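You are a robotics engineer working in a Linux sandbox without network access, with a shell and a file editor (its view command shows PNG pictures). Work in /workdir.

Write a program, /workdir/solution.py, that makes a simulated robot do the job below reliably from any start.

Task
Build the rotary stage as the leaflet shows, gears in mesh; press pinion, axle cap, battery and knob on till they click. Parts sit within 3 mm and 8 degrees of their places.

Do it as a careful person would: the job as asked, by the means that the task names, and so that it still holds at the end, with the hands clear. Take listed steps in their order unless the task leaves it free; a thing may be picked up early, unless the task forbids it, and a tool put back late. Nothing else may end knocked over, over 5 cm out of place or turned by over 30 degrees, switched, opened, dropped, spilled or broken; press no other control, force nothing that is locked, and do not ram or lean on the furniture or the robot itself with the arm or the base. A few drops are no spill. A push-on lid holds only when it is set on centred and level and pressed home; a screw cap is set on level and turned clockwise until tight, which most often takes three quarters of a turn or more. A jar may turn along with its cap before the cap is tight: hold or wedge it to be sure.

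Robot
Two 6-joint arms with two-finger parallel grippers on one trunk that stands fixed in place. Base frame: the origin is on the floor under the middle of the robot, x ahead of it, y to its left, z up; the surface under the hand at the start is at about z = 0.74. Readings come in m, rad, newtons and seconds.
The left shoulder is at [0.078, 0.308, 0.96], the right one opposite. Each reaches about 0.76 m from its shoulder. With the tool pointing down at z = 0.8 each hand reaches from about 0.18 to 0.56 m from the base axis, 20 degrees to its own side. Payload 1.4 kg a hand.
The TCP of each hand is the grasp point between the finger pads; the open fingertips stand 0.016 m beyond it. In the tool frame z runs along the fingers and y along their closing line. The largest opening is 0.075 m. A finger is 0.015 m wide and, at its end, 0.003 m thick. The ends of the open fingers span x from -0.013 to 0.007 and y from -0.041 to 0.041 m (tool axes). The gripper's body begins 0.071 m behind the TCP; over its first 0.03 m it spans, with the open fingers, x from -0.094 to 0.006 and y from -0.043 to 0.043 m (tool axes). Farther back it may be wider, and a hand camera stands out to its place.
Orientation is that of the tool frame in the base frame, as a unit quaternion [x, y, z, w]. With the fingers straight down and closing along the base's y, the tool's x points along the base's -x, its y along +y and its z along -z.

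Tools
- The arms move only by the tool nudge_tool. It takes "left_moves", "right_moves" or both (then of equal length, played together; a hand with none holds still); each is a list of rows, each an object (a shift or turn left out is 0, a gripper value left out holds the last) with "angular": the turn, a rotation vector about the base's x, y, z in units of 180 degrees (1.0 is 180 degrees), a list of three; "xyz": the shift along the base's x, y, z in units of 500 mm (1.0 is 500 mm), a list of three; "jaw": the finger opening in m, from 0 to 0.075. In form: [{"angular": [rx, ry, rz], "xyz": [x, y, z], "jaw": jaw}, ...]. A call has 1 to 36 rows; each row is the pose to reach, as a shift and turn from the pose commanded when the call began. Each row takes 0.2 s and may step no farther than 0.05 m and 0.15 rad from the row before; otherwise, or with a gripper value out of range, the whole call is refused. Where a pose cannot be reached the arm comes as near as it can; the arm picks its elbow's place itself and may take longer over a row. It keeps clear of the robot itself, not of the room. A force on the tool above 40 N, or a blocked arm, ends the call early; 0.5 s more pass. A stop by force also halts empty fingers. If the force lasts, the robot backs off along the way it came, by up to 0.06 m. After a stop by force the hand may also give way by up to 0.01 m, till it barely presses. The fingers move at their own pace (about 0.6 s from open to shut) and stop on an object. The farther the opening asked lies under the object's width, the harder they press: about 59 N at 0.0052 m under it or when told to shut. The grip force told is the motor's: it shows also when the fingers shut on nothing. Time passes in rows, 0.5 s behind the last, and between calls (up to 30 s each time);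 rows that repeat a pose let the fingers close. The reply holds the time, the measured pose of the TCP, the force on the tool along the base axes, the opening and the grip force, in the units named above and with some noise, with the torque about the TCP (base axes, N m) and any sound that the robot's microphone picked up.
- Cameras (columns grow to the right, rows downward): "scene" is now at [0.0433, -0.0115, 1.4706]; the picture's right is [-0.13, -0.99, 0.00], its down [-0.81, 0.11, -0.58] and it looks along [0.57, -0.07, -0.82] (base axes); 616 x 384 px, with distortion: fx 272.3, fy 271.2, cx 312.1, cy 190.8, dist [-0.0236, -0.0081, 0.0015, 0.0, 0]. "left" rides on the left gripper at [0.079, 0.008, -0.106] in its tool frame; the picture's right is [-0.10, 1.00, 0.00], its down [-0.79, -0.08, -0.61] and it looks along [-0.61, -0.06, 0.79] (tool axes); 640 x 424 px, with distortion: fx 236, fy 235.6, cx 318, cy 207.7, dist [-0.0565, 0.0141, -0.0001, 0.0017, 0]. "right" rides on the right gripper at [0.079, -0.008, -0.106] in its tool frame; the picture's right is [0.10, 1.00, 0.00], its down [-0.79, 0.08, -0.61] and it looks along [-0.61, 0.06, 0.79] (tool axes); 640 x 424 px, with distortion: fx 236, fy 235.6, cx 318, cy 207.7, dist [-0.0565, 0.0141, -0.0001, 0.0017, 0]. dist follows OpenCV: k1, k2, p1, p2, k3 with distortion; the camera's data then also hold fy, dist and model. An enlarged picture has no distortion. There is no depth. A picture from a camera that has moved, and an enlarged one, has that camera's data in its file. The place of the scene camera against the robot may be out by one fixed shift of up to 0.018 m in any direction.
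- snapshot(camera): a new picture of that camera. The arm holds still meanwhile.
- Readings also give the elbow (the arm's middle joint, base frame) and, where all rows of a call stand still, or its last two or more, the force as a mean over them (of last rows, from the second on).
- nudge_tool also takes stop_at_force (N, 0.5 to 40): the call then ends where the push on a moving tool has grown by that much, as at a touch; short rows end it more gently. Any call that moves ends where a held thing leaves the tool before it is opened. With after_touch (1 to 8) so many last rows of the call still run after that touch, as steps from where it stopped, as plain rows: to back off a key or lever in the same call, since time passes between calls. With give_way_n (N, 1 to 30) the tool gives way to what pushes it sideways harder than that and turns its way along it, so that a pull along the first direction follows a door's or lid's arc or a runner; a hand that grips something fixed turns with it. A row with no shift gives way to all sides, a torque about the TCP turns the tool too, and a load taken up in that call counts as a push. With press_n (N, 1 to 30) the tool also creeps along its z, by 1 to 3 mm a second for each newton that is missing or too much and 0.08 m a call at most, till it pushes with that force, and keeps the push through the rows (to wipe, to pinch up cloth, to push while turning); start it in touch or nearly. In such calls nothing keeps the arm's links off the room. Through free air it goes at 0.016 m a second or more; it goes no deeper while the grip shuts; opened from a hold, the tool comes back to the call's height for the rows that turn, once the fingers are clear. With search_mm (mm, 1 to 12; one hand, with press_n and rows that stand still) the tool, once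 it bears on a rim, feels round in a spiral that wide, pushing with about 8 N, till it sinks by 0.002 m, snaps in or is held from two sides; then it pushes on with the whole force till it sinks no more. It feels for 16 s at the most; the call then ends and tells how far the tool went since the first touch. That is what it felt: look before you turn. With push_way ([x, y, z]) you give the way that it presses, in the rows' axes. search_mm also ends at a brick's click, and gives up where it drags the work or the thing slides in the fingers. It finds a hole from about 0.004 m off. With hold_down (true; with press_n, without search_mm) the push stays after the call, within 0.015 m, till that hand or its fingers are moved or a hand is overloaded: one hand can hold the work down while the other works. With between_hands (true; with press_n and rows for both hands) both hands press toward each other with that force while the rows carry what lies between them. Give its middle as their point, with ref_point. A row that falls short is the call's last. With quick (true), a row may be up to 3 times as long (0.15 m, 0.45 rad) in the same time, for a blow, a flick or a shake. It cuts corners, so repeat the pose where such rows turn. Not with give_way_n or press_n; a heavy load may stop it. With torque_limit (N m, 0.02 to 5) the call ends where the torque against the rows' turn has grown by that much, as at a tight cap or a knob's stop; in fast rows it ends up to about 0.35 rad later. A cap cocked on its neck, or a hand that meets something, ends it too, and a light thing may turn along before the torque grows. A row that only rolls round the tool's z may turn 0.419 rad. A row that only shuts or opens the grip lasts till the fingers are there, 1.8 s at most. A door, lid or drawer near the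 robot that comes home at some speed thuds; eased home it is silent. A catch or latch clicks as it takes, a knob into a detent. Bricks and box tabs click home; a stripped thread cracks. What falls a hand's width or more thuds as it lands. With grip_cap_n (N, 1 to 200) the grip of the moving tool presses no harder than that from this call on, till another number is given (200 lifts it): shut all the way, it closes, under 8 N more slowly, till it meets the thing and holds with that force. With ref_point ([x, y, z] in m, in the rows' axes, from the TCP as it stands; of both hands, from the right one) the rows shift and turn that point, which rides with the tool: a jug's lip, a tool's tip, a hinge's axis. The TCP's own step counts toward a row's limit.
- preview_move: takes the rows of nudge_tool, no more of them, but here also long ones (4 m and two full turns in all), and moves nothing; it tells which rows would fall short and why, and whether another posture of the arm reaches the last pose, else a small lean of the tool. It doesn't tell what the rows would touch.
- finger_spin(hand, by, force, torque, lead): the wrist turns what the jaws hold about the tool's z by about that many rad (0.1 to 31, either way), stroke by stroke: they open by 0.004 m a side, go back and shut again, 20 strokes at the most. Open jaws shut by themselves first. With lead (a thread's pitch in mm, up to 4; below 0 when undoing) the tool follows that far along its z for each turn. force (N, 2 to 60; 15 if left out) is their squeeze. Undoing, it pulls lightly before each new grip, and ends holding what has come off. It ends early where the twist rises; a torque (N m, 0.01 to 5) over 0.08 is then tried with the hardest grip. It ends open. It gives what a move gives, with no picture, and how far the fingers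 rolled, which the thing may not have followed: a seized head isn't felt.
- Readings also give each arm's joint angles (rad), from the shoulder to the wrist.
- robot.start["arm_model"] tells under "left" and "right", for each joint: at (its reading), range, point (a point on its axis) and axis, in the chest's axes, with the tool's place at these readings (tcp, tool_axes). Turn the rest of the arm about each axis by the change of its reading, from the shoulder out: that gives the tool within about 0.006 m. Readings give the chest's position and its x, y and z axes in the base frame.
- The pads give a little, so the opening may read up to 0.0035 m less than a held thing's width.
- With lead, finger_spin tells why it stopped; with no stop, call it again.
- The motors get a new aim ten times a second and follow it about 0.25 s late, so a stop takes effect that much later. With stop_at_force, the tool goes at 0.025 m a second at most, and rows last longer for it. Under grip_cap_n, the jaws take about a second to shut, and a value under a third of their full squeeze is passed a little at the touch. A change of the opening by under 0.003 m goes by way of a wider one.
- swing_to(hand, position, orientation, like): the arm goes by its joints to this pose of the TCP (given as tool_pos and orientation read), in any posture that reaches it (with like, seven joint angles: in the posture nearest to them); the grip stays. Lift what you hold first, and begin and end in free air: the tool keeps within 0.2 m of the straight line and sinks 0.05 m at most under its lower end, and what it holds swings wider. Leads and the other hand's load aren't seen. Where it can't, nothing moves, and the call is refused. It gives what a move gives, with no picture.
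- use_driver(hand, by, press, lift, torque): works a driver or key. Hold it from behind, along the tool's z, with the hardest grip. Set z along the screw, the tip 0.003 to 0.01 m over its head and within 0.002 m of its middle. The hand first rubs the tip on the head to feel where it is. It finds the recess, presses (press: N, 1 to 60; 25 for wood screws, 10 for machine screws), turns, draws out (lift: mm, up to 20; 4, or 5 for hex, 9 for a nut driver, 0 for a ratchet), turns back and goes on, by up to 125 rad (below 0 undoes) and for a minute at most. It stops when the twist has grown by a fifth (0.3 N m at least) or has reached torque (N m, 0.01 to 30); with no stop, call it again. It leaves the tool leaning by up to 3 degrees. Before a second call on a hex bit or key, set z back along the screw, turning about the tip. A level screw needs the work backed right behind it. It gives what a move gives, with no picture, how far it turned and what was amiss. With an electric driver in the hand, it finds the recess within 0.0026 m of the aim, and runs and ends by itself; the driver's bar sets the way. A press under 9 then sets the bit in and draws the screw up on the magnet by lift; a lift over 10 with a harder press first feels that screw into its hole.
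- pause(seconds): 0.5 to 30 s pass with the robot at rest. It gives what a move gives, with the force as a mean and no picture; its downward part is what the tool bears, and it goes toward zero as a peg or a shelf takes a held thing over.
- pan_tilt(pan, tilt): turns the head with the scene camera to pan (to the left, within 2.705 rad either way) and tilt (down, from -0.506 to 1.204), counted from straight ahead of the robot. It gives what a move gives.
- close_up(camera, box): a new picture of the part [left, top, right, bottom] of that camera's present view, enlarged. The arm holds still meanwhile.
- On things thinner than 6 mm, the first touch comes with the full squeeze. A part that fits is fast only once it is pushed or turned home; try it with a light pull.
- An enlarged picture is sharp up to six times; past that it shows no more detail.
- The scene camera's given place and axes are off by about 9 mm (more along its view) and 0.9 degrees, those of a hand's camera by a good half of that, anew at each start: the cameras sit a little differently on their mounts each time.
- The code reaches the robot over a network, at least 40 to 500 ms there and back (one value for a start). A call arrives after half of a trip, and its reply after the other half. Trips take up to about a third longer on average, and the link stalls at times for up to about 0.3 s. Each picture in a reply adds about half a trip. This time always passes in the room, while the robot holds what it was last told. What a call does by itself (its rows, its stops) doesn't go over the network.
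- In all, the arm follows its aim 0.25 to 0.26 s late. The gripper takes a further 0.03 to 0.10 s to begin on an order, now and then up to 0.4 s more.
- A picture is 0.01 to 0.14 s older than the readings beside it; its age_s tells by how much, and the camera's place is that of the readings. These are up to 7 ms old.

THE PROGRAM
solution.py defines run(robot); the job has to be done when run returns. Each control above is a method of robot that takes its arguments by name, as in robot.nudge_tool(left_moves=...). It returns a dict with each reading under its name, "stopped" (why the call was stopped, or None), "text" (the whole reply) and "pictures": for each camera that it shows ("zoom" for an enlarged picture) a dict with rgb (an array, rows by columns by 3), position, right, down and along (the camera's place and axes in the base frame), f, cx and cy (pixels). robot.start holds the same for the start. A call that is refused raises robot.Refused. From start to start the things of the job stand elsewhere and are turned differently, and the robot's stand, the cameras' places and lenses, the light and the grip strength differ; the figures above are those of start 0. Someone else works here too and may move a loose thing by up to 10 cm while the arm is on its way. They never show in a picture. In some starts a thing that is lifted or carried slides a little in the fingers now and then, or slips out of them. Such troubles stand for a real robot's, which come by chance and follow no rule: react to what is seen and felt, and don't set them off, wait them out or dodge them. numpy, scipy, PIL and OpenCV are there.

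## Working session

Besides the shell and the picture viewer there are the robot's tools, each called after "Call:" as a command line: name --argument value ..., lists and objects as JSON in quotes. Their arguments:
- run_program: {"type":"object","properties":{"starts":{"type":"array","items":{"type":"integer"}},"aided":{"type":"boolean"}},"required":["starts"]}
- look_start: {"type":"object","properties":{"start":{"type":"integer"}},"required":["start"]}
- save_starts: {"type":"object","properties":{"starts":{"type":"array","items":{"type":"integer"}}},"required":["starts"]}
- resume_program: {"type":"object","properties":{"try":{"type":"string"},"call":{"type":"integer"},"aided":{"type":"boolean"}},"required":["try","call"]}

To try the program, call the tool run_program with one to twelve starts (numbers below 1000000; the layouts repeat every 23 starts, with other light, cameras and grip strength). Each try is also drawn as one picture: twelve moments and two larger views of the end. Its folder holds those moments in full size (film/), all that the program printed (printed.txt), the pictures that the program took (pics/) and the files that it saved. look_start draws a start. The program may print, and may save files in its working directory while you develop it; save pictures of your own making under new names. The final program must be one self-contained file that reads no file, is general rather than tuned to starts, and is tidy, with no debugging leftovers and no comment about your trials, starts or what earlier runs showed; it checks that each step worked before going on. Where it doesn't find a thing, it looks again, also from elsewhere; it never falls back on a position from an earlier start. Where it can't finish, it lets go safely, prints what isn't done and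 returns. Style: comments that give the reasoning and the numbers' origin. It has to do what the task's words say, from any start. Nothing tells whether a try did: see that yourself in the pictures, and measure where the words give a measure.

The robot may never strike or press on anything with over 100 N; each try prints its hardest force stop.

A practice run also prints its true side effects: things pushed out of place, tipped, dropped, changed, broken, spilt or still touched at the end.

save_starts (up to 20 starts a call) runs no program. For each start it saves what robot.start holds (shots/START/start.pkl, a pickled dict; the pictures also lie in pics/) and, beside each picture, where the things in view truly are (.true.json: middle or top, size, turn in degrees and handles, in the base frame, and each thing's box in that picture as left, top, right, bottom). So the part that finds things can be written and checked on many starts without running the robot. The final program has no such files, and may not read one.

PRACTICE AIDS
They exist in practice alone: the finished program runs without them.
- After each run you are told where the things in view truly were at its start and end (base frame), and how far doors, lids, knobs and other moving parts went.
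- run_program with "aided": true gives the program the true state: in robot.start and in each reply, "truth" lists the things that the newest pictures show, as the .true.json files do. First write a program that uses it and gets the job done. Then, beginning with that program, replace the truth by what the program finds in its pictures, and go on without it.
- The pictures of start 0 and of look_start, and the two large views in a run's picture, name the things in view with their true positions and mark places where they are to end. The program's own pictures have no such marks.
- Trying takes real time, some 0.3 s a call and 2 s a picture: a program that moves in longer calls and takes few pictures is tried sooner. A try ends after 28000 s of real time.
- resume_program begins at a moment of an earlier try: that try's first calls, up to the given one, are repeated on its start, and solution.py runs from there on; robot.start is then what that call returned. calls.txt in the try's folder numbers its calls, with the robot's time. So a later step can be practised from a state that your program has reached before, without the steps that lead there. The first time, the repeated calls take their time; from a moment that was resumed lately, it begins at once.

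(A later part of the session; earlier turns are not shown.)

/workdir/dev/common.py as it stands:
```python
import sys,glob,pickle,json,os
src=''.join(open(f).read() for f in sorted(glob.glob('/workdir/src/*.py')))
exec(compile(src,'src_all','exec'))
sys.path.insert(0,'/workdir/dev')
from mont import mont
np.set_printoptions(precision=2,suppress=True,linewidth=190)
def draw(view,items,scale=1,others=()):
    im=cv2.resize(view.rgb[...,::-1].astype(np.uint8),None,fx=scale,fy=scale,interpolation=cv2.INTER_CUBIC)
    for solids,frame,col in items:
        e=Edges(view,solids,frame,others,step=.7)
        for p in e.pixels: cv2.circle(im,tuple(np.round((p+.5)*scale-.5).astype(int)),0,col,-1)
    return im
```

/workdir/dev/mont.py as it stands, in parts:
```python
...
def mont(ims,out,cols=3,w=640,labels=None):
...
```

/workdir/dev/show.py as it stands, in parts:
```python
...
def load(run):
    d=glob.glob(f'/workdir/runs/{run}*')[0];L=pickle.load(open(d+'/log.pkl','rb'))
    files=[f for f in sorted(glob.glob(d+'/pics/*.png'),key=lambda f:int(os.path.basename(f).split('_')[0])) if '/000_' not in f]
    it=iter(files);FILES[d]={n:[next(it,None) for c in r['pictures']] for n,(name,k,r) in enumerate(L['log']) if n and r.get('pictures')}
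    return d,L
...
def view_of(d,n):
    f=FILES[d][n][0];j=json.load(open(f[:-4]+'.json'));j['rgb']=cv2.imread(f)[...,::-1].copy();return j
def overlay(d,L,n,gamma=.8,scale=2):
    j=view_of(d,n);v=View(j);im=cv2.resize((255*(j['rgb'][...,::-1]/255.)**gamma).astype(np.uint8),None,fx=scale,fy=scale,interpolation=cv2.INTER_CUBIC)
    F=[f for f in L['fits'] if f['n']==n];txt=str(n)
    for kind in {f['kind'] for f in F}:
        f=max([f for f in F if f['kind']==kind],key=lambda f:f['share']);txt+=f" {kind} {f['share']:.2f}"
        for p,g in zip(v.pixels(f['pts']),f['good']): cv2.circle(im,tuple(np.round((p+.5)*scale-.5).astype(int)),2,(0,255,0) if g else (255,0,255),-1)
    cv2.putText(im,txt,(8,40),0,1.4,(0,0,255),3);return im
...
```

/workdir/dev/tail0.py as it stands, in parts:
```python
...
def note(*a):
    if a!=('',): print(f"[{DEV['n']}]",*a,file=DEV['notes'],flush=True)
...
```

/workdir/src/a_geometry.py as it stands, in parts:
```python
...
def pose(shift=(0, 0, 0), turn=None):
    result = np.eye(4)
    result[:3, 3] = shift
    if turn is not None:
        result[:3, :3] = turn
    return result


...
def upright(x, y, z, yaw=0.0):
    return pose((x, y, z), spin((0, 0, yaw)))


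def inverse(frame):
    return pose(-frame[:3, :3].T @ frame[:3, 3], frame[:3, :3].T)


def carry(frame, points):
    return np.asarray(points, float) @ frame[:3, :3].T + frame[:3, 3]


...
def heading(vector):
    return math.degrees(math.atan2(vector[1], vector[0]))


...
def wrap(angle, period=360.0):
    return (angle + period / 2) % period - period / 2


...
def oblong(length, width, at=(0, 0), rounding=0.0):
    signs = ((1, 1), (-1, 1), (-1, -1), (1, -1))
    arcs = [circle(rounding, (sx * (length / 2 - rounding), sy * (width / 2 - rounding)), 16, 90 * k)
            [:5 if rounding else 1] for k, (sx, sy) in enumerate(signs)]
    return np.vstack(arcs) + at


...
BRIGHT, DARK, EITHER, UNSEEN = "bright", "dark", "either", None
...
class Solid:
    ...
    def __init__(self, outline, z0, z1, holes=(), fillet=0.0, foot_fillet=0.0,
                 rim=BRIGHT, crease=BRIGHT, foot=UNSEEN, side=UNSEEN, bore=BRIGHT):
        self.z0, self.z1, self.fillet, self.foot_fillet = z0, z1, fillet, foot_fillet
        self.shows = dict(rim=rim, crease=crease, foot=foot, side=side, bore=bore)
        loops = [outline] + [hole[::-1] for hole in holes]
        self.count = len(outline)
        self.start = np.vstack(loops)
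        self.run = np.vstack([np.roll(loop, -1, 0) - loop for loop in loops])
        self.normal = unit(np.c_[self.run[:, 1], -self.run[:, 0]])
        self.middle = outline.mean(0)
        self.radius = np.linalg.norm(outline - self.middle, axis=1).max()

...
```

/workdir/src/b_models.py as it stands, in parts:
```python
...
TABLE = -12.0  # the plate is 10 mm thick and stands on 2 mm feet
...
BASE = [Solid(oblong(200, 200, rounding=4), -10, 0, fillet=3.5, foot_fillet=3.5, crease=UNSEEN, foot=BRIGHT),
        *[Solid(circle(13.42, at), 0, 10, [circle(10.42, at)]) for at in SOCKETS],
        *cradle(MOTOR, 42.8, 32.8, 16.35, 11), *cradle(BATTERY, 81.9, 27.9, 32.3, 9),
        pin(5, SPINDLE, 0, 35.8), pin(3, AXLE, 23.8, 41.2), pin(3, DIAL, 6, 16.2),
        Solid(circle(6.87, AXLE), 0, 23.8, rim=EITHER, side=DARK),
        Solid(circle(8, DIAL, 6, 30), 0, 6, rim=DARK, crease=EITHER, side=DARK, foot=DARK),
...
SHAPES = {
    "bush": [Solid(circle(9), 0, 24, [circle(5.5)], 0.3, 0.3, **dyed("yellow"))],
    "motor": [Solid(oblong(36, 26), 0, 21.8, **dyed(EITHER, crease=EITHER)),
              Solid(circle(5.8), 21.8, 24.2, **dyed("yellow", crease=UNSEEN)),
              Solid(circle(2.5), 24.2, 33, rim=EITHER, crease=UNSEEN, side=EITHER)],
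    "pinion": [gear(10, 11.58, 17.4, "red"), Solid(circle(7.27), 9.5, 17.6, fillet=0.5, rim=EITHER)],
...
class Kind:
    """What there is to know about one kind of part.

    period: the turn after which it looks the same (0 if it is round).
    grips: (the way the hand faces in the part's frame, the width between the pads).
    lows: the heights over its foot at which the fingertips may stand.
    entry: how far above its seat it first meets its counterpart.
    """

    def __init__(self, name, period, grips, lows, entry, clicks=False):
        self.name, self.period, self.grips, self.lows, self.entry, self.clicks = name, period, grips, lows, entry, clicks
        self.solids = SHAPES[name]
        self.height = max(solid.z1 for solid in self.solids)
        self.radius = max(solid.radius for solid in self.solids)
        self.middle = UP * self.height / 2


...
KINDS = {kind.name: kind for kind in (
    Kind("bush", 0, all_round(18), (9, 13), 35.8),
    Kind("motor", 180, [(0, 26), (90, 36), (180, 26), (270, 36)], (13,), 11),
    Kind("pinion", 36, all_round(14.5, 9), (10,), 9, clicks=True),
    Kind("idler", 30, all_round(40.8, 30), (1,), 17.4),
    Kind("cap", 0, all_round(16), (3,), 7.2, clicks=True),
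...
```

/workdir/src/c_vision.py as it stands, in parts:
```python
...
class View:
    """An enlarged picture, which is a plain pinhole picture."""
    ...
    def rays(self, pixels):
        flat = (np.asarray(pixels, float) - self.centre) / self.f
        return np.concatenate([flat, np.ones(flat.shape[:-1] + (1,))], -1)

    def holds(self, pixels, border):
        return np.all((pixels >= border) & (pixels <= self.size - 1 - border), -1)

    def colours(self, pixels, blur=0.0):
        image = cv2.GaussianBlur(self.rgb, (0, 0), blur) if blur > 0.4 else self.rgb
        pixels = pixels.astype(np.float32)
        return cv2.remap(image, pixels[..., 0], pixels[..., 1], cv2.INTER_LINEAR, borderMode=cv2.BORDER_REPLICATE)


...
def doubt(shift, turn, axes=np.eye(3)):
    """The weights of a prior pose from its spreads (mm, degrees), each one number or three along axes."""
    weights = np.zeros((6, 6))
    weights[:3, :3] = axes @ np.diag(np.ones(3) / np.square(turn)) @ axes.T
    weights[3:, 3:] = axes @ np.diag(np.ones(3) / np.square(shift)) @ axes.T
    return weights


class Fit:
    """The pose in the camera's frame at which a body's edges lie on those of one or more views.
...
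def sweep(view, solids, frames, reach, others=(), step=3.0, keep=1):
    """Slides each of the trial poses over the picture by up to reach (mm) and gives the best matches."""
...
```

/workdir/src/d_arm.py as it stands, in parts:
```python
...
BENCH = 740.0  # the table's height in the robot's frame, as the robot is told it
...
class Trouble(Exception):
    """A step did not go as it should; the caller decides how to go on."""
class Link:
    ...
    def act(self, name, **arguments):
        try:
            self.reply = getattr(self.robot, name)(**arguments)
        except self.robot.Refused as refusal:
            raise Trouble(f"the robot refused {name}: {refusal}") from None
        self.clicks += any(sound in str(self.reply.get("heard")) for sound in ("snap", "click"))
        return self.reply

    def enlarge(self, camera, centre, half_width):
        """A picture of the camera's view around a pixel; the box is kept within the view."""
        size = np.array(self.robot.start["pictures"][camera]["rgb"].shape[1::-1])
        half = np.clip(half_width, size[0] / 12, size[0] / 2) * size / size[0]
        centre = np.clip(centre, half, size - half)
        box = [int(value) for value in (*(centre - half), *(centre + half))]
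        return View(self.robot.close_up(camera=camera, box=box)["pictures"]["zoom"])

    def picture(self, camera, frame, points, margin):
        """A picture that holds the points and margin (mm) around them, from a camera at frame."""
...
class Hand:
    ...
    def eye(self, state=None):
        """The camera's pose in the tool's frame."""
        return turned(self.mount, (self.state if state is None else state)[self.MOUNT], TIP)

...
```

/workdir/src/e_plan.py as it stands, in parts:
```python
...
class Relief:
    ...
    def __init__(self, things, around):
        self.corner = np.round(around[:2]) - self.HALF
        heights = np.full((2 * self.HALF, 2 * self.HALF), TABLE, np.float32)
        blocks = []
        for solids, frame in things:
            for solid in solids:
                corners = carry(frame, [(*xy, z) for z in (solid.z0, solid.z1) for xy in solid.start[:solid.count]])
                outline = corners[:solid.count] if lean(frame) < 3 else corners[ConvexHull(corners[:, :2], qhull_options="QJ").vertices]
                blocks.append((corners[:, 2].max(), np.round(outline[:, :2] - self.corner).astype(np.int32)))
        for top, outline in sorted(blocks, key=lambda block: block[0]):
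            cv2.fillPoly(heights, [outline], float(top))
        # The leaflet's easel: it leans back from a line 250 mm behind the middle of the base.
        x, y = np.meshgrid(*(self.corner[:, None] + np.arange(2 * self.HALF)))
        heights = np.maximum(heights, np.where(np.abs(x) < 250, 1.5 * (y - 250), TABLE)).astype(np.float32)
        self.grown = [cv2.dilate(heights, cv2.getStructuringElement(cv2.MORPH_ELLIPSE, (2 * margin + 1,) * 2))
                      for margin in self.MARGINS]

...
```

```bash
cd /workdir && python3 - <<'E'
p='src/b_models.py';s=open(p).read()
s=s.replace('''    period: the turn after''','''    paint: the colour by which it is sought; the grey motor is sought by its brass collar.
    period: the turn after''')
s=s.replace('''    def __init__(self, name, period, grips, lows, entry, clicks=False):
        self.name, self.period, self.grips, self.lows, self.entry, self.clicks = name, period, grips, lows, entry, clicks
        self.solids = SHAPES[name]
''','''    def __init__(self, name, paint, period, grips, lows, entry, clicks=False):
        self.name, self.paint, self.period, self.grips, self.lows = name, paint, period, grips, lows
        self.entry, self.clicks, self.solids = entry, clicks, SHAPES[name]
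        self.painted = self.solids[1:2] if name == "motor" else self.solids
        self.corners = np.vstack([solid.corners for solid in self.solids])
''')
for k,c in dict(bush='yellow',motor='yellow',pinion='red',idler='yellow',cap='green',gear='blue',post='dark',battery='dark',knob='orange',platter='dark').items():
    s=s.replace(f'Kind("{k}", ',f'Kind("{k}", {"DARK" if c=="dark" else chr(34)+c+chr(34)}, ')
open(p,'w').write(s)
p='src/a_geometry.py';s=open(p).read()
s=s.replace('''        self.middle = outline.mean(0)
''','''        self.corners = np.array([(*xy, z) for z in (z0, z1) for xy in outline])
        self.middle = outline.mean(0)
''')
open(p,'w').write(s)
p='src/e_plan.py';s=open(p).read()
s=s.replace("carry(frame, [(*xy, z) for z in (solid.z0, solid.z1) for xy in solid.start[:solid.count]])","carry(frame, solid.corners)")
open(p,'w').write(s)
E
cat > src/f_scene.py <<'E'


# ---------------------------------------------------------------- finding things on the table

# The stretch of table that belongs to this job, in the base's frame: the leaflet stands behind it,
# and other work lies to both sides.
NEAR, FAR = np.array([-560, -235]), np.array([560, 275])
HUES = {"red": (-20, 12), "orange": (12, 30), "yellow": (30, 70), "green": (90, 170), "blue": (205, 250)}


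def silhouette(view, solids, frame):
    mask = np.zeros(view.size[::-1], np.uint8)
    for solid in solids:
        pixels = view.pixels(carry(inverse(view.camera) @ frame, solid.corners))
        cv2.fillConvexPoly(mask, cv2.convexHull(np.round(16 * np.clip(pixels, -4e3, 4e3)).astype(np.int32)), 1, shift=4)
    return mask


class Paints:
    """Which pixels of a view have which of the kit's colours. The grey table serves as white."""

    def __init__(self, view):
        self.view = view
        table = np.stack([*np.meshgrid(*np.linspace(NEAR, FAR, 60).T), np.full((60, 60), TABLE)], -1)
        pixels = view.pixels(carry(inverse(view.camera), table[np.abs(table[..., :2]).max(-1) > 110]))
        pixels = pixels[view.holds(pixels, 0)]
        grey = np.median(view.colours(pixels[None])[0] if len(pixels) else view.rgb[0], 0)
        hue, depth, light = cv2.split(cv2.cvtColor(view.rgb / np.maximum(grey, 1), cv2.COLOR_RGB2HSV))
        self.masks = {name: (np.abs(wrap(hue - (low + high) / 2)) < (high - low) / 2) * np.clip(depth / 0.15 - 1.5, 0, 1)
                      for name, (low, high) in HUES.items()}
        self.masks[DARK] = (depth < 0.4) * np.clip((0.7 - light) / 0.15, 0, 1)

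    def matches(self, kind, postures, things):
        """Yields (score, pose) wherever one of the postures fills its silhouette and no more with the
        kind's paint. The silhouettes of the things already known count neither for nor against.
        """
        view, free = self.view, np.ones(self.view.size[::-1], np.float32)
        for solids, frame in things:
            free[cv2.dilate(silhouette(view, solids, frame), np.ones((3, 3))) > 0] = 0
        mask = (self.masks[kind.paint] * free).astype(np.float32)
        corners = np.vstack([solid.corners for solid in kind.painted])
        middle, scale = corners.mean(0), view.f / np.linalg.norm(self.on_plane(view.size / 2, 0) - view.camera[:3, 3])
        size = scale * np.sqrt(np.prod(np.sort(np.ptp(corners, axis=0))[1:]))
        blobs = cv2.GaussianBlur(mask, (0, 0), size / 4) - cv2.GaussianBlur(mask, (0, 0), size / 2)
        peaks = np.argwhere((blobs > 0.06) & (blobs == cv2.dilate(blobs, np.ones((int(size / 4) * 2 + 1,) * 2))))
        for pixel, posture in itertools.product(peaks[:, ::-1], postures):
            inner = carry(posture, middle)
            frame = pose(self.on_plane(pixel, inner[2]) - inner) @ posture
            if not (np.all(frame[:2, 3] > NEAR) and np.all(frame[:2, 3] < FAR)):
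                continue
            inside = silhouette(view, kind.painted, frame)
            ring = cv2.dilate(inside, np.ones((2 * int(3 * scale) + 3,) * 2))
            x, y, width, height = cv2.boundingRect(ring)
            reach = int(max(width, height) / 3)
            box = np.s_[y:y + height + 2 * reach, x:x + width + 2 * reach]
            if min(x, y) == 0 or np.any((x + width, y + height) >= view.size):
                continue

            def share(shape):
                shape = shape[y:y + height, x:x + width].astype(np.float32)
                painted, counted = (cv2.matchTemplate(np.pad(image, reach)[box], shape, cv2.TM_CCORR) for image in (mask, free))
                return painted / (0.75 * counted + 0.25 * shape.sum())

            _, score, _, best = cv2.minMaxLoc(share(inside) - share(ring - inside))
            yield score, pose(self.on_plane(pixel + best - reach, inner[2]) - inner) @ posture

    def on_plane(self, pixel, height):
        camera = self.view.camera
        ray = camera[:3, :3] @ self.view.rays(pixel)
        return camera[:3, 3] + ray * (height - camera[2, 3]) / min(ray[2], -0.05)


def fit_part(view, kind, frames, others, doubt_mm):
    """The best fit of a part near any of the poses; it may slide and turn on what it lies on."""
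    back, fits = inverse(view.camera), []
    weights = doubt((30, 30, 2.5), (0.4, 0.4, 30), back[:3, :3])
    for _, begin in sweep(view, kind.solids, [back @ frame for frame in frames], doubt_mm, others, 1.5, keep=3):
        fits.append(Fit([view], kind.solids, begin, weights, begin[:3, 3], (3, 2, 1.2, 0.7), others, step=1.0))
    return max(fits, key=lambda fit: fit.share, default=None)


class Head:
    """The scene camera. Its pose is taken from the base, so what it finds comes out in the base's frame."""

    def __init__(self, link):
        self.link, self.camera, self.robot_frame = link, None, None

    def look(self, points, margin):
        view = self.link.picture("scene", self.camera, np.atleast_2d(points), margin)
        view.camera = self.camera
        return view

    def bright_squares(self, view):
        """Guesses at the base's pose in the robot's frame: 200 mm squares that are lighter on all sides."""
        grid, guesses = np.arange(-130, 131) * 5.0, []
        for yaw in range(0, 90, 5):
            plane = upright(500, 0, BENCH - TABLE, yaw)
            points = carry(plane, np.stack([*np.meshgrid(grid, grid), np.zeros((len(grid),) * 2)], -1))
            pixels = view.pixels(carry(inverse(view.camera), points))
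            light = np.log(view.colours(pixels).min(-1) + 10) * view.holds(pixels, 0)
            # Strips 160 x 15 mm, centred 10 mm within and 15 mm beyond each side.
            sides = [np.roll(strip, 18 * way, axis) - np.roll(strip, 23 * way, axis) for way in (1, -1)
                     for axis, strip in enumerate((cv2.blur(light, (33, 3)), cv2.blur(light, (3, 33))))]
            score = np.min(sides, 0) * (np.hypot(points[..., 0] - 500, points[..., 1]) < 480)
            best = np.unravel_index(score.argmax(), score.shape)
            guesses.append((score[best], upright(*points[best], yaw)))
        guesses.sort(key=lambda guess: -guess[0])
        return [frame for k, (_, frame) in enumerate(guesses)
                if all(np.linalg.norm(frame[:3, 3] - other[:3, 3]) > 60 for _, other in guesses[:k])][:2]

    def find_base(self, things):
        """Finds the base, turning the head if need be, and from it the poses of camera and robot."""
        pan, tilt = self.link.reply["head pan, tilt"]
        for look in ((pan, tilt), (0.0, 1.0), (0.5, 0.9), (-0.5, 0.9)):
            if look != (pan, tilt):
                self.link.act("pan_tilt", pan=look[0], tilt=look[1])
            whole = self.link.enlarge("scene", np.zeros(2), math.inf)
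            for guess in self.bright_squares(whole):
                view = self.link.picture("scene", whole.camera, guess[None, :3, 3], 135)
                fits = []
                for quarter in range(0, 360, 90):
                    prior = inverse(view.camera) @ guess @ upright(0, 0, 0, quarter)
                    others = [(solids, prior @ frame) for solids, frame in things]
                    _, begin = sweep(view, BASE, [prior @ upright(0, 0, 0, yaw) for yaw in (-4, -2, 0, 2, 4)], 15, others)[0]
                    weights = doubt(20, (1.5, 1.5, 5), prior[:3, :3])
                    fits.append(Fit([view], BASE, prior, weights, prior[:3, 3], (6, 4, 2, 1.5), others, begin))
                fit = max(fits, key=lambda fit: fit.share)
                note("base", [round(float(fit.share), 2) for fit in fits])  #DBG
                if fit.share > 0.65:
                    base = view.camera @ fit.frame
                    self.camera = inverse(fit.frame)
                    self.robot_frame = inverse(upright(*base[:3, 3], heading(base[:3, 0])))
                    return
        raise Trouble("the base is nowhere to be seen")

    def tiles(self):
        """Four pictures that together show this job's stretch of the table."""
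        size = (FAR - NEAR) / 2
        return [self.look([(*xy, TABLE) for xy in oblong(*size, at)], 45) for at in oblong(*size, (NEAR + FAR) / 2)]
E
cat > dev/det_test.py <<'E'
from show import *
import time
NAMES={'roller post':'post','brass bush':'bush','gear motor':'motor','yellow idler gear':'idler','blue drive gear':'gear','stage platter':'platter','red pinion':'pinion','axle cap':'cap','stage battery':'battery','speed knob':'knob'}
np.set_printoptions(precision=0)
for dd in sorted(glob.glob('/workdir/runs/00[89]_*')):
    d,L=load(os.path.basename(dd));info=L['log'][-1][2];W=info['W'];cam=info['camera'];t0=time.time()
    V=[];T={}
    for n in (5,6,7,8):
        v=View(view_of(d,n));v.camera=cam;V.append(Paints(v))
        for t in L['log'][n][2]['truth']: T[t['name']+str(t['centre'])]=t
    things=[];out=[]
    for name in 'platter gear battery idler pinion post post post knob bush cap motor'.split():
        k=KINDS[name];z=8 if name=='platter' else TABLE
        post=[upright(0,0,z,y) for y in (range(0,180,15) if name=='battery' else [0])]
        R=sorted([(s,f,p) for p in V for s,f in p.matches(k,post,things)],key=lambda r:-r[0])
        s,f,p=R[0];second=max([r[0] for r in R if np.linalg.norm(r[1][:3,3]-f[:3,3])>25],default=0)
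        frames=[f@upright(0,0,0,y) for y in (np.arange(0,k.period,min(10,k.period/6)) if k.period and name!='battery' else [0])]
        fit=fit_part(p.view,k,frames,[(s_,inverse(cam)@f_) for s_,f_ in things+[(BASE,np.eye(4))]],5)
        g=cam@fit.frame
        things.append((k.solids,g))
        t=min([t for t in T.values() if NAMES.get(t['name'])==name],key=lambda t:np.linalg.norm(carry(W,1e3*np.array(t['centre']))-f[:3,3]))
        c=carry(W,1e3*np.array(t['centre']))
        ye=wrap(heading(g[:3,0])-t['yaw']-heading(W[:3,0]),180) if k.period==180 else 0
        out.append(f"{name[:3]} {s:.2f}/{second:.2f} {np.linalg.norm((f[:3,3]-c)[:2]):.0f} s{fit.share:.2f} {np.linalg.norm((g[:3,3]-c)[:2]):.0f}"+(f" y{ye:.0f}" if ye else ''))
    print(dd[-2:],f'{time.time()-t0:.0f}s',' | '.join(out))
E
cd dev && python3 det_test.py
```

```text
23 7s pla 0.53/0.26 1 s0.87 1 y6 | gea 0.85/0.00 2 s0.89 2 | bat 0.55/0.48 2 s0.89 1 y0 | idl 0.81/0.28 1 s0.96 1 | pin 0.73/0.00 1 s0.82 1 | pos 0.80/0.78 1 s0.98 2 | pos 0.78/0.77 1 s0.99 2 | pos 0.77/0.37 2 s0.98 1 | kno 0.92/0.04 1 s0.77 1 | bus 0.74/0.17 2 s1.00 2 | cap 0.78/0.00 1 s1.00 2 | mot 0.68/0.19 0 s0.95 1 y-1
24 6s pla 0.55/0.08 1 s0.92 1 y5 | gea 0.88/0.00 2 s0.94 2 | bat 0.48/0.47 8 s0.98 0 y0 | idl 0.85/0.34 1 s0.97 1 | pin 0.81/0.00 2 s0.93 3 | pos 0.81/0.81 1 s1.00 2 | pos 0.81/0.79 1 s1.00 3 | pos 0.79/0.33 1 s1.00 1 | kno 0.92/0.15 2 s1.00 1 | bus 0.80/0.21 1 s0.95 2 | cap 0.82/0.00 2 s1.00 1 | mot 0.71/0.23 0 s0.88 0 y-0
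25 5s pla 0.60/0.19 0 s0.93 0 y4 | gea 0.88/0.00 1 s0.95 2 | bat 0.67/0.46 1 s0.94 5 y-0 | idl 0.84/0.31 2 s0.98 2 | pin 0.78/0.00 1 s0.88 1 | pos 0.82/0.82 1 s0.98 1 | pos 0.82/0.82 1 s0.98 2 | pos 0.82/0.48 0 s1.00 2 | kno 0.93/0.16 1 s1.00 1 | bus 0.83/0.22 2 s0.96 2 | cap 0.82/0.00 1 s0.94 1 | mot 0.74/0.20 1 s0.91 2 y2
26 6s pla 0.60/0.00 1 s0.93 0 y4 | gea 0.87/0.00 2 s0.93 3 | bat 0.66/0.42 0 s0.93 3 y-0 | idl 0.85/0.33 1 s0.91 1 | pin 0.79/0.00 1 s0.90 3 | pos 0.79/0.79 1 s0.98 2 | pos 0.79/0.78 1 s1.00 1 | pos 0.78/0.34 1 s1.00 2 | kno 0.91/0.14 1 s1.00 1 | bus 0.82/0.17 1 s0.86 2 | cap 0.81/0.00 1 s1.00 1 | mot 0.64/0.21 2 s0.90 2 y0
27 6s pla 0.59/0.18 11 s0.95 1 y4 | gea 0.87/0.00 0 s0.93 2 | bat 0.65/0.46 2 s0.95 3 y-0 | idl 0.85/0.33 2 s0.98 3 | pin 0.77/0.00 1 s0.89 3 | pos 0.83/0.81 2 s0.98 2 | pos 0.81/0.77 1 s0.97 2 | pos 0.77/0.49 1 s0.97 2 | kno 0.92/0.15 2 s1.00 2 | bus 0.83/0.22 1 s0.94 2 | cap 0.82/0.00 0 s0.86 0 | mot 0.70/0.19 1 s0.90 1 y-0
28 6s pla 0.54/0.13 1 s0.95 1 y5 | gea 0.88/0.00 2 s0.95 2 | bat 0.76/0.46 0 s0.97 5 y1 | idl 0.85/0.31 1 s0.98 2 | pin 0.79/0.00 1 s0.91 2 | pos 0.82/0.81 1 s0.98 2 | pos 0.81/0.80 2 s1.00 3 | pos 0.80/0.37 1 s0.97 1 | kno 0.93/0.16 1 s1.00 1 | bus 0.83/0.20 2 s0.96 1 | cap 0.80/0.00 1 s1.00 1 | mot 0.71/0.24 0 s0.93 1 y0
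29 6s pla 0.56/0.16 1 s0.94 1 y5 | gea 0.88/0.00 1 s0.95 1 | bat 0.56/0.43 1 s0.98 2 y-0 | idl 0.83/0.28 1 s0.91 1 | pin 0.79/0.00 1 s0.94 3 | pos 0.82/0.75 2 s1.00 3 | pos 0.75/0.75 1 s1.00 0 | pos 0.75/0.31 1 s0.95 1 | kno 0.94/0.15 0 s1.00 1 | bus 0.85/0.20 2 s0.87 1 | cap 0.84/0.00 1 s1.00 1 | mot 0.70/0.28 1 s0.89 2 y-1
30 7s pla 0.56/0.10 1 s0.95 0 y5 | gea 0.88/0.00 0 s0.95 1 | bat 0.56/0.46 2 s0.93 1 y-0 | idl 0.84/0.30 1 s0.99 2 | pin 0.81/0.00 2 s0.92 1 | pos 0.82/0.80 0 s1.00 1 | pos 0.80/0.77 1 s1.00 2 | pos 0.77/0.34 1 s0.98 1 | kno 0.92/0.16 1 s1.00 1 | bus 0.86/0.20 1 s0.97 1 | cap 0.83/0.00 1 s1.00 1 | mot 0.71/0.17 0 s0.93 1 y0
31 6s pla 0.51/0.10 1 s0.90 0 y-5 | gea 0.87/0.00 2 s0.93 3 | bat 0.75/0.64 1 s0.97 2 y-0 | idl 0.86/0.31 2 s0.94 2 | pin 0.78/0.00 0 s0.89 2 | pos 0.76/0.74 1 s1.00 2 | pos 0.81/0.74 1 s1.00 2 | pos 0.74/0.40 1 s0.98 1 | kno 0.94/0.17 1 s1.00 0 | bus 0.87/0.46 1 s0.85 1 | cap 0.78/0.00 1 s1.00 2 | mot 0.67/0.39 0 s0.81 1 y0
33 6s pla 0.53/0.22 3 s0.81 1 y5 | gea 0.86/0.00 0 s0.90 2 | bat 0.65/0.50 1 s0.93 2 y0 | idl 0.82/0.35 1 s0.90 1 | pin 0.77/0.00 1 s0.86 1 | pos 0.80/0.80 2 s0.99 1 | pos 0.80/0.80 2 s1.00 3 | pos 0.80/0.42 2 s1.00 1 | kno 0.92/0.14 1 s1.00 1 | bus 0.83/0.22 1 s0.96 2 | cap 0.77/0.00 1 s0.74 1 | mot 0.74/0.29 0 s0.87 2 y-1
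35 8s pla 0.60/0.23 2 s0.96 2 y-4 | gea 0.87/0.00 2 s0.95 0 | bat 0.45/0.45 838 s0.33 837 y-68 | idl 0.83/0.31 0 s0.97 1 | pin 0.78/0.00 1 s0.88 2 | pos 0.79/0.79 2 s0.95 1 | pos 0.79/0.77 1 s0.92 1 | pos 0.77/0.44 1 s0.94 0 | kno 0.94/0.16 1 s1.00 1 | bus 0.82/0.19 1 s0.96 2 | cap 0.80/0.00 1 s0.93 1 | mot 0.70/0.23 1 s0.91 3 y-1
36 7s pla 0.58/0.40 2 s1.00 2 y0 | gea 0.87/0.00 2 s0.92 3 | bat 0.62/0.51 2 s0.88 1 y-1 | idl 0.84/0.32 1 s0.93 0 | pin 0.79/0.00 1 s0.85 1 | pos 0.79/0.78 1 s0.94 0 | pos 0.78/0.77 1 s0.95 1 | pos 0.77/0.39 2 s0.99 3 | kno 0.92/0.13 0 s1.00 1 | bus 0.83/0.20 1 s0.87 1 | cap 0.72/0.00 1 s1.00 2 | mot 0.60/0.24 1 s0.85 1 y-0
38 7s pla 0.55/0.35 14 s0.98 3 y-1 | gea 0.86/0.00 2 s0.88 3 | bat 0.61/0.52 1 s0.97 3 y-0 | idl 0.84/0.33 1 s0.96 1 | pin 0.76/0.00 1 s0.85 1 | pos 0.82/0.80 1 s0.98 1 | pos 0.80/0.80 2 s1.00 2 | pos 0.80/0.62 0 s1.00 1 | kno 0.92/0.13 1 s1.00 2 | bus 0.81/0.26 1 s0.89 2 | cap 0.69/0.00 4 s1.00 2 | mot 0.70/0.35 1 s0.84 2 y-1
41 5s pla 0.53/0.00 2 s0.95 1 y-6 | gea 0.86/0.00 1 s0.92 3 | bat 0.57/0.49 2 s0.94 5 y-0 | idl 0.85/0.32 2 s0.96 4 | pin 0.80/0.00 1 s0.92 3 | pos 0.80/0.79 1 s0.99 2 | pos 0.79/0.77 0 s0.98 1 | pos 0.77/0.40 1 s0.97 1 | kno 0.93/0.14 1 s1.00 0 | bus 0.85/0.25 1 s0.94 1 | cap 0.80/0.00 2 s1.00 1 | mot 0.69/0.25 1 s0.78 1 y0
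44 6s pla 0.54/0.14 2 s0.97 1 y5 | gea 0.87/0.00 2 s0.92 3 | bat 0.67/0.47 1 s0.87 4 y-0 | idl 0.84/0.31 1 s0.96 2 | pin 0.79/0.00 2 s0.92 3 | pos 0.82/0.82 1 s1.00 2 | pos 0.82/0.80 0 s0.97 1 | pos 0.80/0.47 2 s0.98 2 | kno 0.94/0.15 1 s1.00 1 | bus 0.85/0.25 1 s0.96 1 | cap 0.78/0.00 0 s0.94 1 | mot 0.74/0.32 1 s0.87 1 y-0
45 6s pla 0.56/0.09 1 s0.93 0 y5 | gea 0.87/0.00 2 s0.92 4 | bat 0.65/0.44 2 s0.85 3 y0 | idl 0.84/0.34 2 s0.97 3 | pin 0.79/0.00 2 s0.90 2 | pos 0.82/0.81 1 s0.99 2 | pos 0.81/0.78 1 s1.00 3 | pos 0.78/0.32 1 s1.00 1 | kno 0.94/0.12 1 s1.00 1 | bus 0.82/0.17 2 s0.89 3 | cap 0.83/0.00 1 s1.00 1 | mot 0.70/0.14 1 s0.88 3 y0
```

```bash
cd /workdir/dev && cat > t2.py <<'E'
from show import *
ims=[]
for dd in ['008_start23','008_start25','009_start31','009_start36']:
    d,L=load(dd);info=L['log'][-1][2];W=info['W'];cam=info['camera']
    v=View(view_of(d,6));v.camera=cam
    t=[t for t in L['log'][6][2]['truth'] if t['name']=='stage platter'][0];print(t)
    f=W@upright(1e3*t['centre'][0],1e3*t['centre'][1],760,t['yaw'])
    im=draw(v,[(SHAPES['platter'],inverse(cam)@f,(0,255,0))],4)
    x,y=(v.pixels(carry(inverse(cam),f[:3,3]))*4).astype(int);ims.append(np.pad(im,((400,400),(400,400),(0,0)))[y+100:y+700,x+30:x+770])
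mont(ims,'/workdir/pics/m.png',2,740)
E
python3 t2.py
```

```text
{'name': 'stage platter', 'centre': [0.718, 0.006, 0.759], 'size': [0.17, 0.17, 0.017], 'yaw': -111.0, 'tilt': 0, 'foot_top_z': [0.751, 0.768]}
{'name': 'stage platter', 'centre': [0.523, 0.222, 0.759], 'size': [0.17, 0.17, 0.017], 'yaw': -98.0, 'tilt': 0, 'foot_top_z': [0.751, 0.768]}
{'name': 'stage platter', 'centre': [0.537, 0.465, 0.759], 'size': [0.17, 0.17, 0.017], 'yaw': -101.0, 'tilt': 0, 'foot_top_z': [0.751, 0.768]}
{'name': 'stage platter', 'centre': [0.291, 0.325, 0.759], 'size': [0.17, 0.17, 0.017], 'yaw': -35.0, 'tilt': 0, 'foot_top_z': [0.751, 0.768]}
```

View /workdir/pics/m.png

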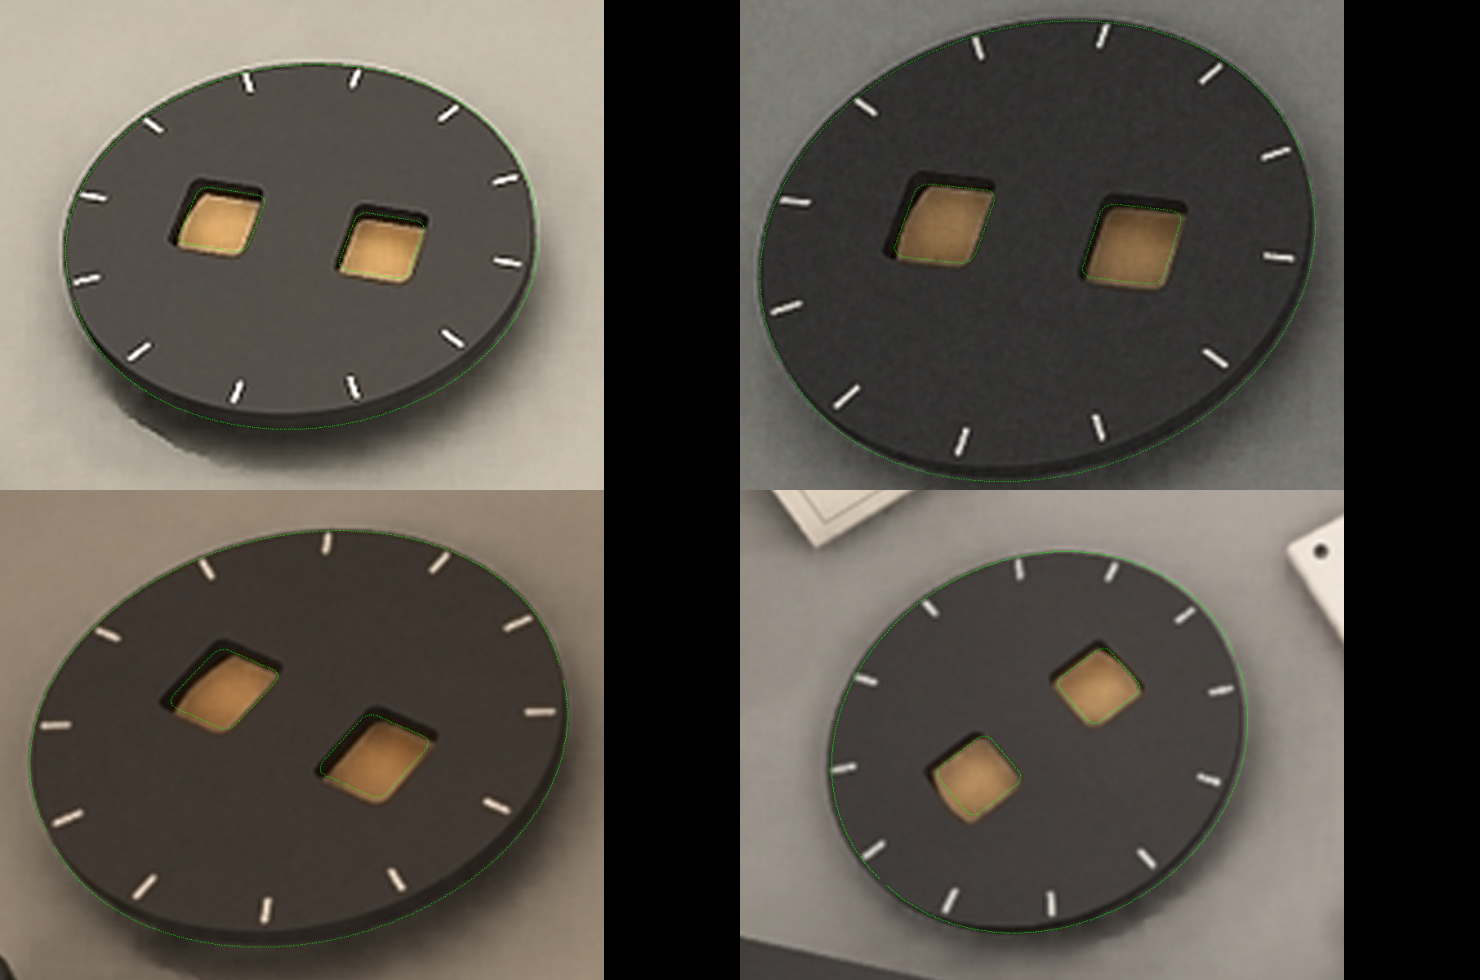

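```bash
cd /workdir/dev && cat bundle.py calparts.py; ls ../runs; sed -n 1,30p calbase2.py
```

```text
from common import *
def bundle(model,G,free,groups,F,reaches=(1.2,1.2,1.2,.6,.6,.6),nodark=True,minf=300,step=1.13,priors=None,others=None):
  G=dict(G);F=list(F)
  for reach in reaches:
    S=model(G);rows=[]
    Sd=[model({**G,k:G[k]+1e-4}) for k in free];n=len(free)+6*len(groups)
    for gi,g in enumerate(groups):
      for v in g:
        if v.f<minf: continue
        e=Edges(v,S,F[gi],others[gi] if others else (),step)
        if len(e.points)<3: continue
        px=max(2,reach*v.f/np.median(e.depths));off,w=e.seek(px)
        w=w*np.clip(1-(off/px)**2,0,1)**2
        if nodark: w=w*(v.colours(e.pixels[:,None]+e.normals[:,None]*np.array([-6,6])[:,None]).mean(2).min(1)>75)
        J=np.zeros((len(off),n));eye=inverse(F[gi])[:3,3]
        for k,Sk in enumerate(Sd):
            P=np.vstack([s.edges(eye,step) for s in Sk])
            if len(P)!=len(e.keep): continue
            J[:,k]=np.einsum('ij,ij->i',v.pixels(carry(F[gi],P[e.keep,:3]))-e.pixels,e.normals)/1e-4
        J[np.abs(J)>80]=0
        for k in range(6):
            d=np.zeros(6);d[k]=1e-3
            J[:,len(free)+6*gi+k]=np.einsum('ij,ij->i',v.pixels(carry(F[gi]@pose(d[3:],spin(d[:3])),e.points))-e.pixels,e.normals)/1e-3
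        rows.append(np.c_[J,off]*np.sqrt(w)[:,None])
    A=np.vstack(rows);H=A[:,:-1].T@A[:,:-1]+np.eye(n)*1.
    if priors is not None: H[len(free):,len(free):]+=np.diag(np.tile(priors,len(groups)))
    x=np.linalg.solve(H,A[:,:-1].T@A[:,-1])
    for k,nm in enumerate(free): G[nm]+=x[k]
    for gi in range(len(groups)): d=x[len(free)+6*gi:][:6];F[gi]=F[gi]@pose(d[3:],spin(d[:3]))
  sd=np.sqrt(np.diag(np.linalg.inv(H)))*.5
  print('rms %.2f'%A[:,-1].std(),' '.join(f'{k}={G[k]:.2f}({sd[i]:.2f})' for i,k in enumerate(free)))
  return G,F
def loadview(f):
  j=json.load(open(f+'.json'));j['rgb']=cv2.imread(f+'.png')[...,::-1];return View(j)
from bundle import *
def col(c,**k): return dict(dict(rim=c,foot=c,side=c,crease=BRIGHT),**k)
def gear(n,g,c,holes=(),**k): return Solid(toothed(n,[(g['r0'],g['h0']),(g['r0']+.5*(g['r2']-g['r0']),g['h1']),(g['r0']+.78*(g['r2']-g['r0']),g['h15']),(g['r2'],g['h2'])]),0,g['t'],holes,**col(c,**k))
M={
'axle cap':(lambda g:[Solid(circle(8),0,g['h'],fillet=g['f'],foot_fillet=g['ff'],**col('green',crease=None))],dict(h=12,f=1.5,ff=.5),0),
'brass bush':(lambda g:[Solid(circle(9),0,g['h'],[circle(g['b'])],fillet=.3,foot_fillet=.3,**col('yellow'))],dict(h=24,b=5.5),0),
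'roller post':(lambda g:[Solid(circle(10),0,g['h'],foot_fillet=.5,**col(DARK,crease=None)),Solid(circle(g['b']),g['h'],g['bz'],rim=BRIGHT,crease=BRIGHT)],dict(h=42,b=5.3,bz=45),0),
'speed knob':(lambda g:[Solid(circle(10.25),0,g['h1'],**col('orange',crease=None)),Solid(circle(g['r']),g['h1'],g['h'],fillet=g['f'],**col('orange',crease=None,foot=None))],dict(h1=11,r=9.7,h=17,f=1.5),0),
'gear motor':(lambda g:[Solid(oblong(36,g['w']),0,g['h'],rim=EITHER,crease=EITHER,foot=EITHER,side=EITHER),Solid(circle(g['c'],(g['x'],0)),g['h'],g['ch'],**col('yellow',crease=None)),Solid(circle(g['s'],(g['x'],0)),g['ch'],g['sh'],rim=EITHER,crease=None,side=EITHER)],dict(w=26,h=21,c=5.5,ch=22.5,s=2.5,sh=33,x=0),0),
'stage battery':(lambda g:[Solid(oblong(75,g['w']),0,g['h'],**col(DARK,crease=EITHER))],dict(w=21,h=24),0),
'red pinion':(lambda g:[gear(10,{**g,'r2':17.4},'red'),Solid(circle(g['hub']),g['t'],g['h'],fillet=.5,**col('red',rim=EITHER,foot=None,side=None))],dict(r0=11.3,h0=1.9,h1=2,h15=1.3,h2=.5,t=10,hub=7,h=18),10),
'yellow idler gear':(lambda g:[gear(12,{**g,'r2':20.4},'yellow',[circle(g['b'])])],dict(r0=14.3,h0=1.9,h1=2,h15=1.3,h2=.5,t=10,b=3.5),12),
'blue drive gear':(lambda g:[gear(24,{**g,'r2':38.4},'blue'),Solid(circle(g['hub']),g['t'],g['h'],[circle(g['b'])],rim=EITHER,crease=BRIGHT)],dict(r0=32.3,h0=1.9,h1=2,h15=1.3,h2=.5,t=10,hub=15,h=24,b=7.5),24),
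'stage platter':(lambda g:[Solid(circle(85,corners=96),0,g['t'],[oblong(g['l'],g['w'],(s*g['x'],0),g['rr']) for s in (1,-1)],rim=DARK,foot=DARK,crease=None,bore=EITHER)],dict(t=8,l=26,w=28,x=30,rr=4),0),
}
T={}
for t in json.load(open('../shots/4/pics/000_scene.true.json'))['things']: T.setdefault(t['name'],t)
L=pickle.load(open('../runs/005_start4/log.pkl','rb'))
ims=[]
extra={'yellow idler gear':[13,53],'speed knob':[14,19],'blue drive gear':[13],'stage platter':[]}
for n,(model,G,teeth) in M.items():
    t=T[n];W=upright(t['centre'][0]*1e3,t['centre'][1]*1e3,760 if 'platter' in n else 740,t['yaw'])
    groups=[[View(r['pictures']['zoom'])] for nm,tag,k,r in L if tag==n]
    if n=='yellow idler gear': groups=[[loadview('../runs/003_start4/pics/011_zoom')],[loadview('../runs/004_start4/pics/042_zoom')],[loadview('../runs/004_start4/pics/014_zoom')],[View(L[13][3]['pictures']['zoom'])]]
    if n=='stage platter': groups+=[[loadview('../runs/003_start4/pics/009_zoom')]]
    S=model(G);F=[];sh=[]
    groups=[g for g in groups if g[0].holds(g[0].pixels((inverse(g[0].camera)@W)[:3,3]),25)]
    for g in groups:
        pr=inverse(g[0].camera)@W;far=pr[2,3]>500
        ys=np.arange(-.5,.5,.1)*360/teeth if teeth else [0]
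        s,fr=sweep(g[0],S,[pr@upright(0,0,0,y) for y in ys],45 if far else 15,step=1.5)[0]
        f=Fit(g,S,fr,doubt(10,2),fr[:3,3],(5,3,2,1,.7),step=.7);F.append(f.frame);sh.append(round(float(f.share),2))
        if teeth: sh.append(round(wrap(heading((g[0].camera@f.frame)[:3,0])-t['yaw'],360/teeth),1))
    print(n,sh,end=' ')
    G,F=bundle(model,G,list(G),groups,F,nodark=False,step=.53,priors=[30,30,1,0,0,0])
    for g,f in list(zip(groups,F))[:2]:
        c=g[0].pixels(carry(f,[0,0,8]))*2;h=int(2.6*max(s.radius+3 for s in S)*g[0].f/f[2,3]+ (90 if 'post' in n else 20))
        im=draw(g[0],[(model(G),f,(255,0,255))],2);x,y=c.astype(int)
        ims.append(im[max(0,y-h):y+h,max(0,x-h*3//2):x+h*3//2])
mont(ims,'../pics/m.png',4,480)
003_start4
004_start4
005_start4
006_start14
006_start8
006_start9
007_start4
008_start23
008_start24
008_start25
008_start26
008_start27
008_start28
008_start29
008_start30
009_start31
009_start33
009_start35
009_start36
009_start38
009_start41
009_start44
009_start45
from bundle import *
import calbase as cb
G=dict(cb.G);G.update(fil=3.5,k1x=6.18,k1y=69.77,k2x=-65.82,k2y=-24.02,k3x=46.86,k3y=-52.10,kr=13.42,ki=10.41,kz=19.99,spz=45.79,axx=46.99,axy=27.13,axz=52.5,shr=6.86,shz=33.78,knx=79.08,kny=-79.57,knz=27.50,hxr=8.38,hxz=16.27,mx=62.59,my=-2.28,ml=42.85,mw=32.80,mt=2.86,mg=16.35,mz=20.97,bx=-28.04,by=-74.15,bl=81.90,bw=27.89,bt=2.90,bg=32.31,bz=18.96,sc=87.13,z0=0,pf=1.)
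def model(g):
    S=cb.model(g);S[0].z0=g['z0'];return S
W=upright(468,-55,740,-90)
L=pickle.load(open('../runs/005_start4/log.pkl','rb'))
b=[View(r['pictures']['zoom']) for n,t,k,r in L if t=='base']
groups=[b[i:i+3] for i in range(0,len(b),3)]
groups+=[[View(L[i][3]['pictures']['zoom'])] for i in (35,)]
L=pickle.load(open('../runs/004_start4/log.pkl','rb'))
groups+=[[View(r['pictures']['zoom'])] for n,t,k,r in L if n=='close_up' and k['camera']=='right']
groups.append([loadview('../runs/003_start4/pics/008_zoom')])
S=model(G);F=[]
for g in groups:
    pr=inverse(g[0].camera)@W
    s,fr=sweep(g[0],S,[pr],40 if g is groups[-1] else 15)[0]
    f=Fit(g,S,pr,doubt(10,3),np.zeros(3),(6,3,2,1,.7),begin=fr);F.append(f.frame)
print(f.share,(W@inverse(f.frame))[:3,3]-g[0].camera[:3,3])
G,F=bundle(model,G,[k for k in G if k not in('half','T','pf','kz')],groups,F)
S=model(G)
a=draw(groups[-1][0],[(S,F[-1],(0,0,255))],3)
c=draw(groups[5][0],[(S,F[5],(0,0,255))],3)
cv2.imwrite('../pics/m.png',np.hstack([a[50:1130,750:1550],c[150:1230,0:800][:1080]]))
```

```bash
cd /workdir/dev && cat > t2.py <<'E'
from show import *
L5=pickle.load(open('../runs/005_start4/log.pkl','rb'))
ims=[]
for n in ('stage platter','stage battery','speed knob'):
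    P=[r['pictures']['zoom'] for nm,tag,k,r in L5 if tag==n];print(n,len(P),[round(p['f']) for p in P])
    ims+=[p['rgb'][...,::-1].copy() for p in P[:2]]
d,L=load('007')
for k in ('post','motor'):
    ns=sorted({f['n'] for f in L['fits'] if f['kind']==k});print(k,ns)
for l in open(d+'/notes.txt'):
    if 'load' in l: print(l.strip()[:150])
mont(ims,'/workdir/pics/m.png',3,620)
E
python3 t2.py
```

```text
stage platter 2 [395, 334]
stage battery 2 [693, 564]
speed knob 2 [593, 575]
post [199, 201, 203, 205, 207, 213, 228, 230, 232, 234, 238, 255, 257, 259, 264]
motor [55, 57, 59, 63]
[27]   load 1.00 slid [-0.4 -0.   0.2] turn [ 0.1  0.8 -0. ] sd [0.2 0.6 0.4 0.  0.  0.2]
[63]   load 0.88 slid [-1.5  0.7  1. ] turn [-1.7  0.3 -1.2] sd [0.1 0.4 0.1 0.  0.  0.2]
[89]   load 0.93 slid [-2.6 -0.   0.9] turn [ 0.5 -0.8 -0.7] sd [0.2 0.1 0.1 0.  0.  0.1]
[107]   load 0.90 slid [ 0.1 -0.1 -0.2] turn [ 0.5  0.  -0. ] sd [0.2 0.1 0.1 0.  0.  0.1]
[123]   load 0.94 slid [-2.   0.2 -0.1] turn [ 0.2 -0.3 -0.1] sd [0.1 0.1 0.1 0.  0.  0.2]
[146]   load 1.00 slid [-0.5  0.2 -0.6] turn [-0.  -0.6  0. ] sd [1.6 0.7 0.7 0.1 0.2 0.4]
[163]   load 1.00 slid [-0.3 -0.1 -1.7] turn [-0.  -1.1  0. ] sd [1.7 0.7 0.7 0.1 0.2 0.5]
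[179]   load 0.97 slid [-1.4  0.  -0.2] turn [ 0.7 -0.5  4.1] sd [0.1 0.  0.  0.  0.  0. ]
[213]   load 0.81 slid [ 0.2 -0.2 -2.1] turn [ 0.1 -3.6 -0.1] sd [0.4 0.6 0.3 0.1 0.  0.3]
[238]   load 0.76 slid [-2.  -0.1  0.1] turn [ 0.  -2.5 -0.1] sd [0.2 0.5 0.5 0.  0.  0.3]
[264]   load 0.82 slid [-2.3 -0.1  0.2] turn [ 0.3 -3.4  0. ] sd [0.2 0.6 0.4 0.1 0.  0.3]
```

```bash
cd /workdir/dev && cat >> t2.py <<'E'
ims+=[overlay(d,L,n,scale=1) if 0 else (255*(view_of(d,n)['rgb'][...,::-1]/255.)**.75).astype(np.uint8) for n in (213,238,203,63,57,59)]
mont(ims,'/workdir/pics/m.png',3,620)
E
python3 t2.py >/dev/null
```

```text
(no output)
```

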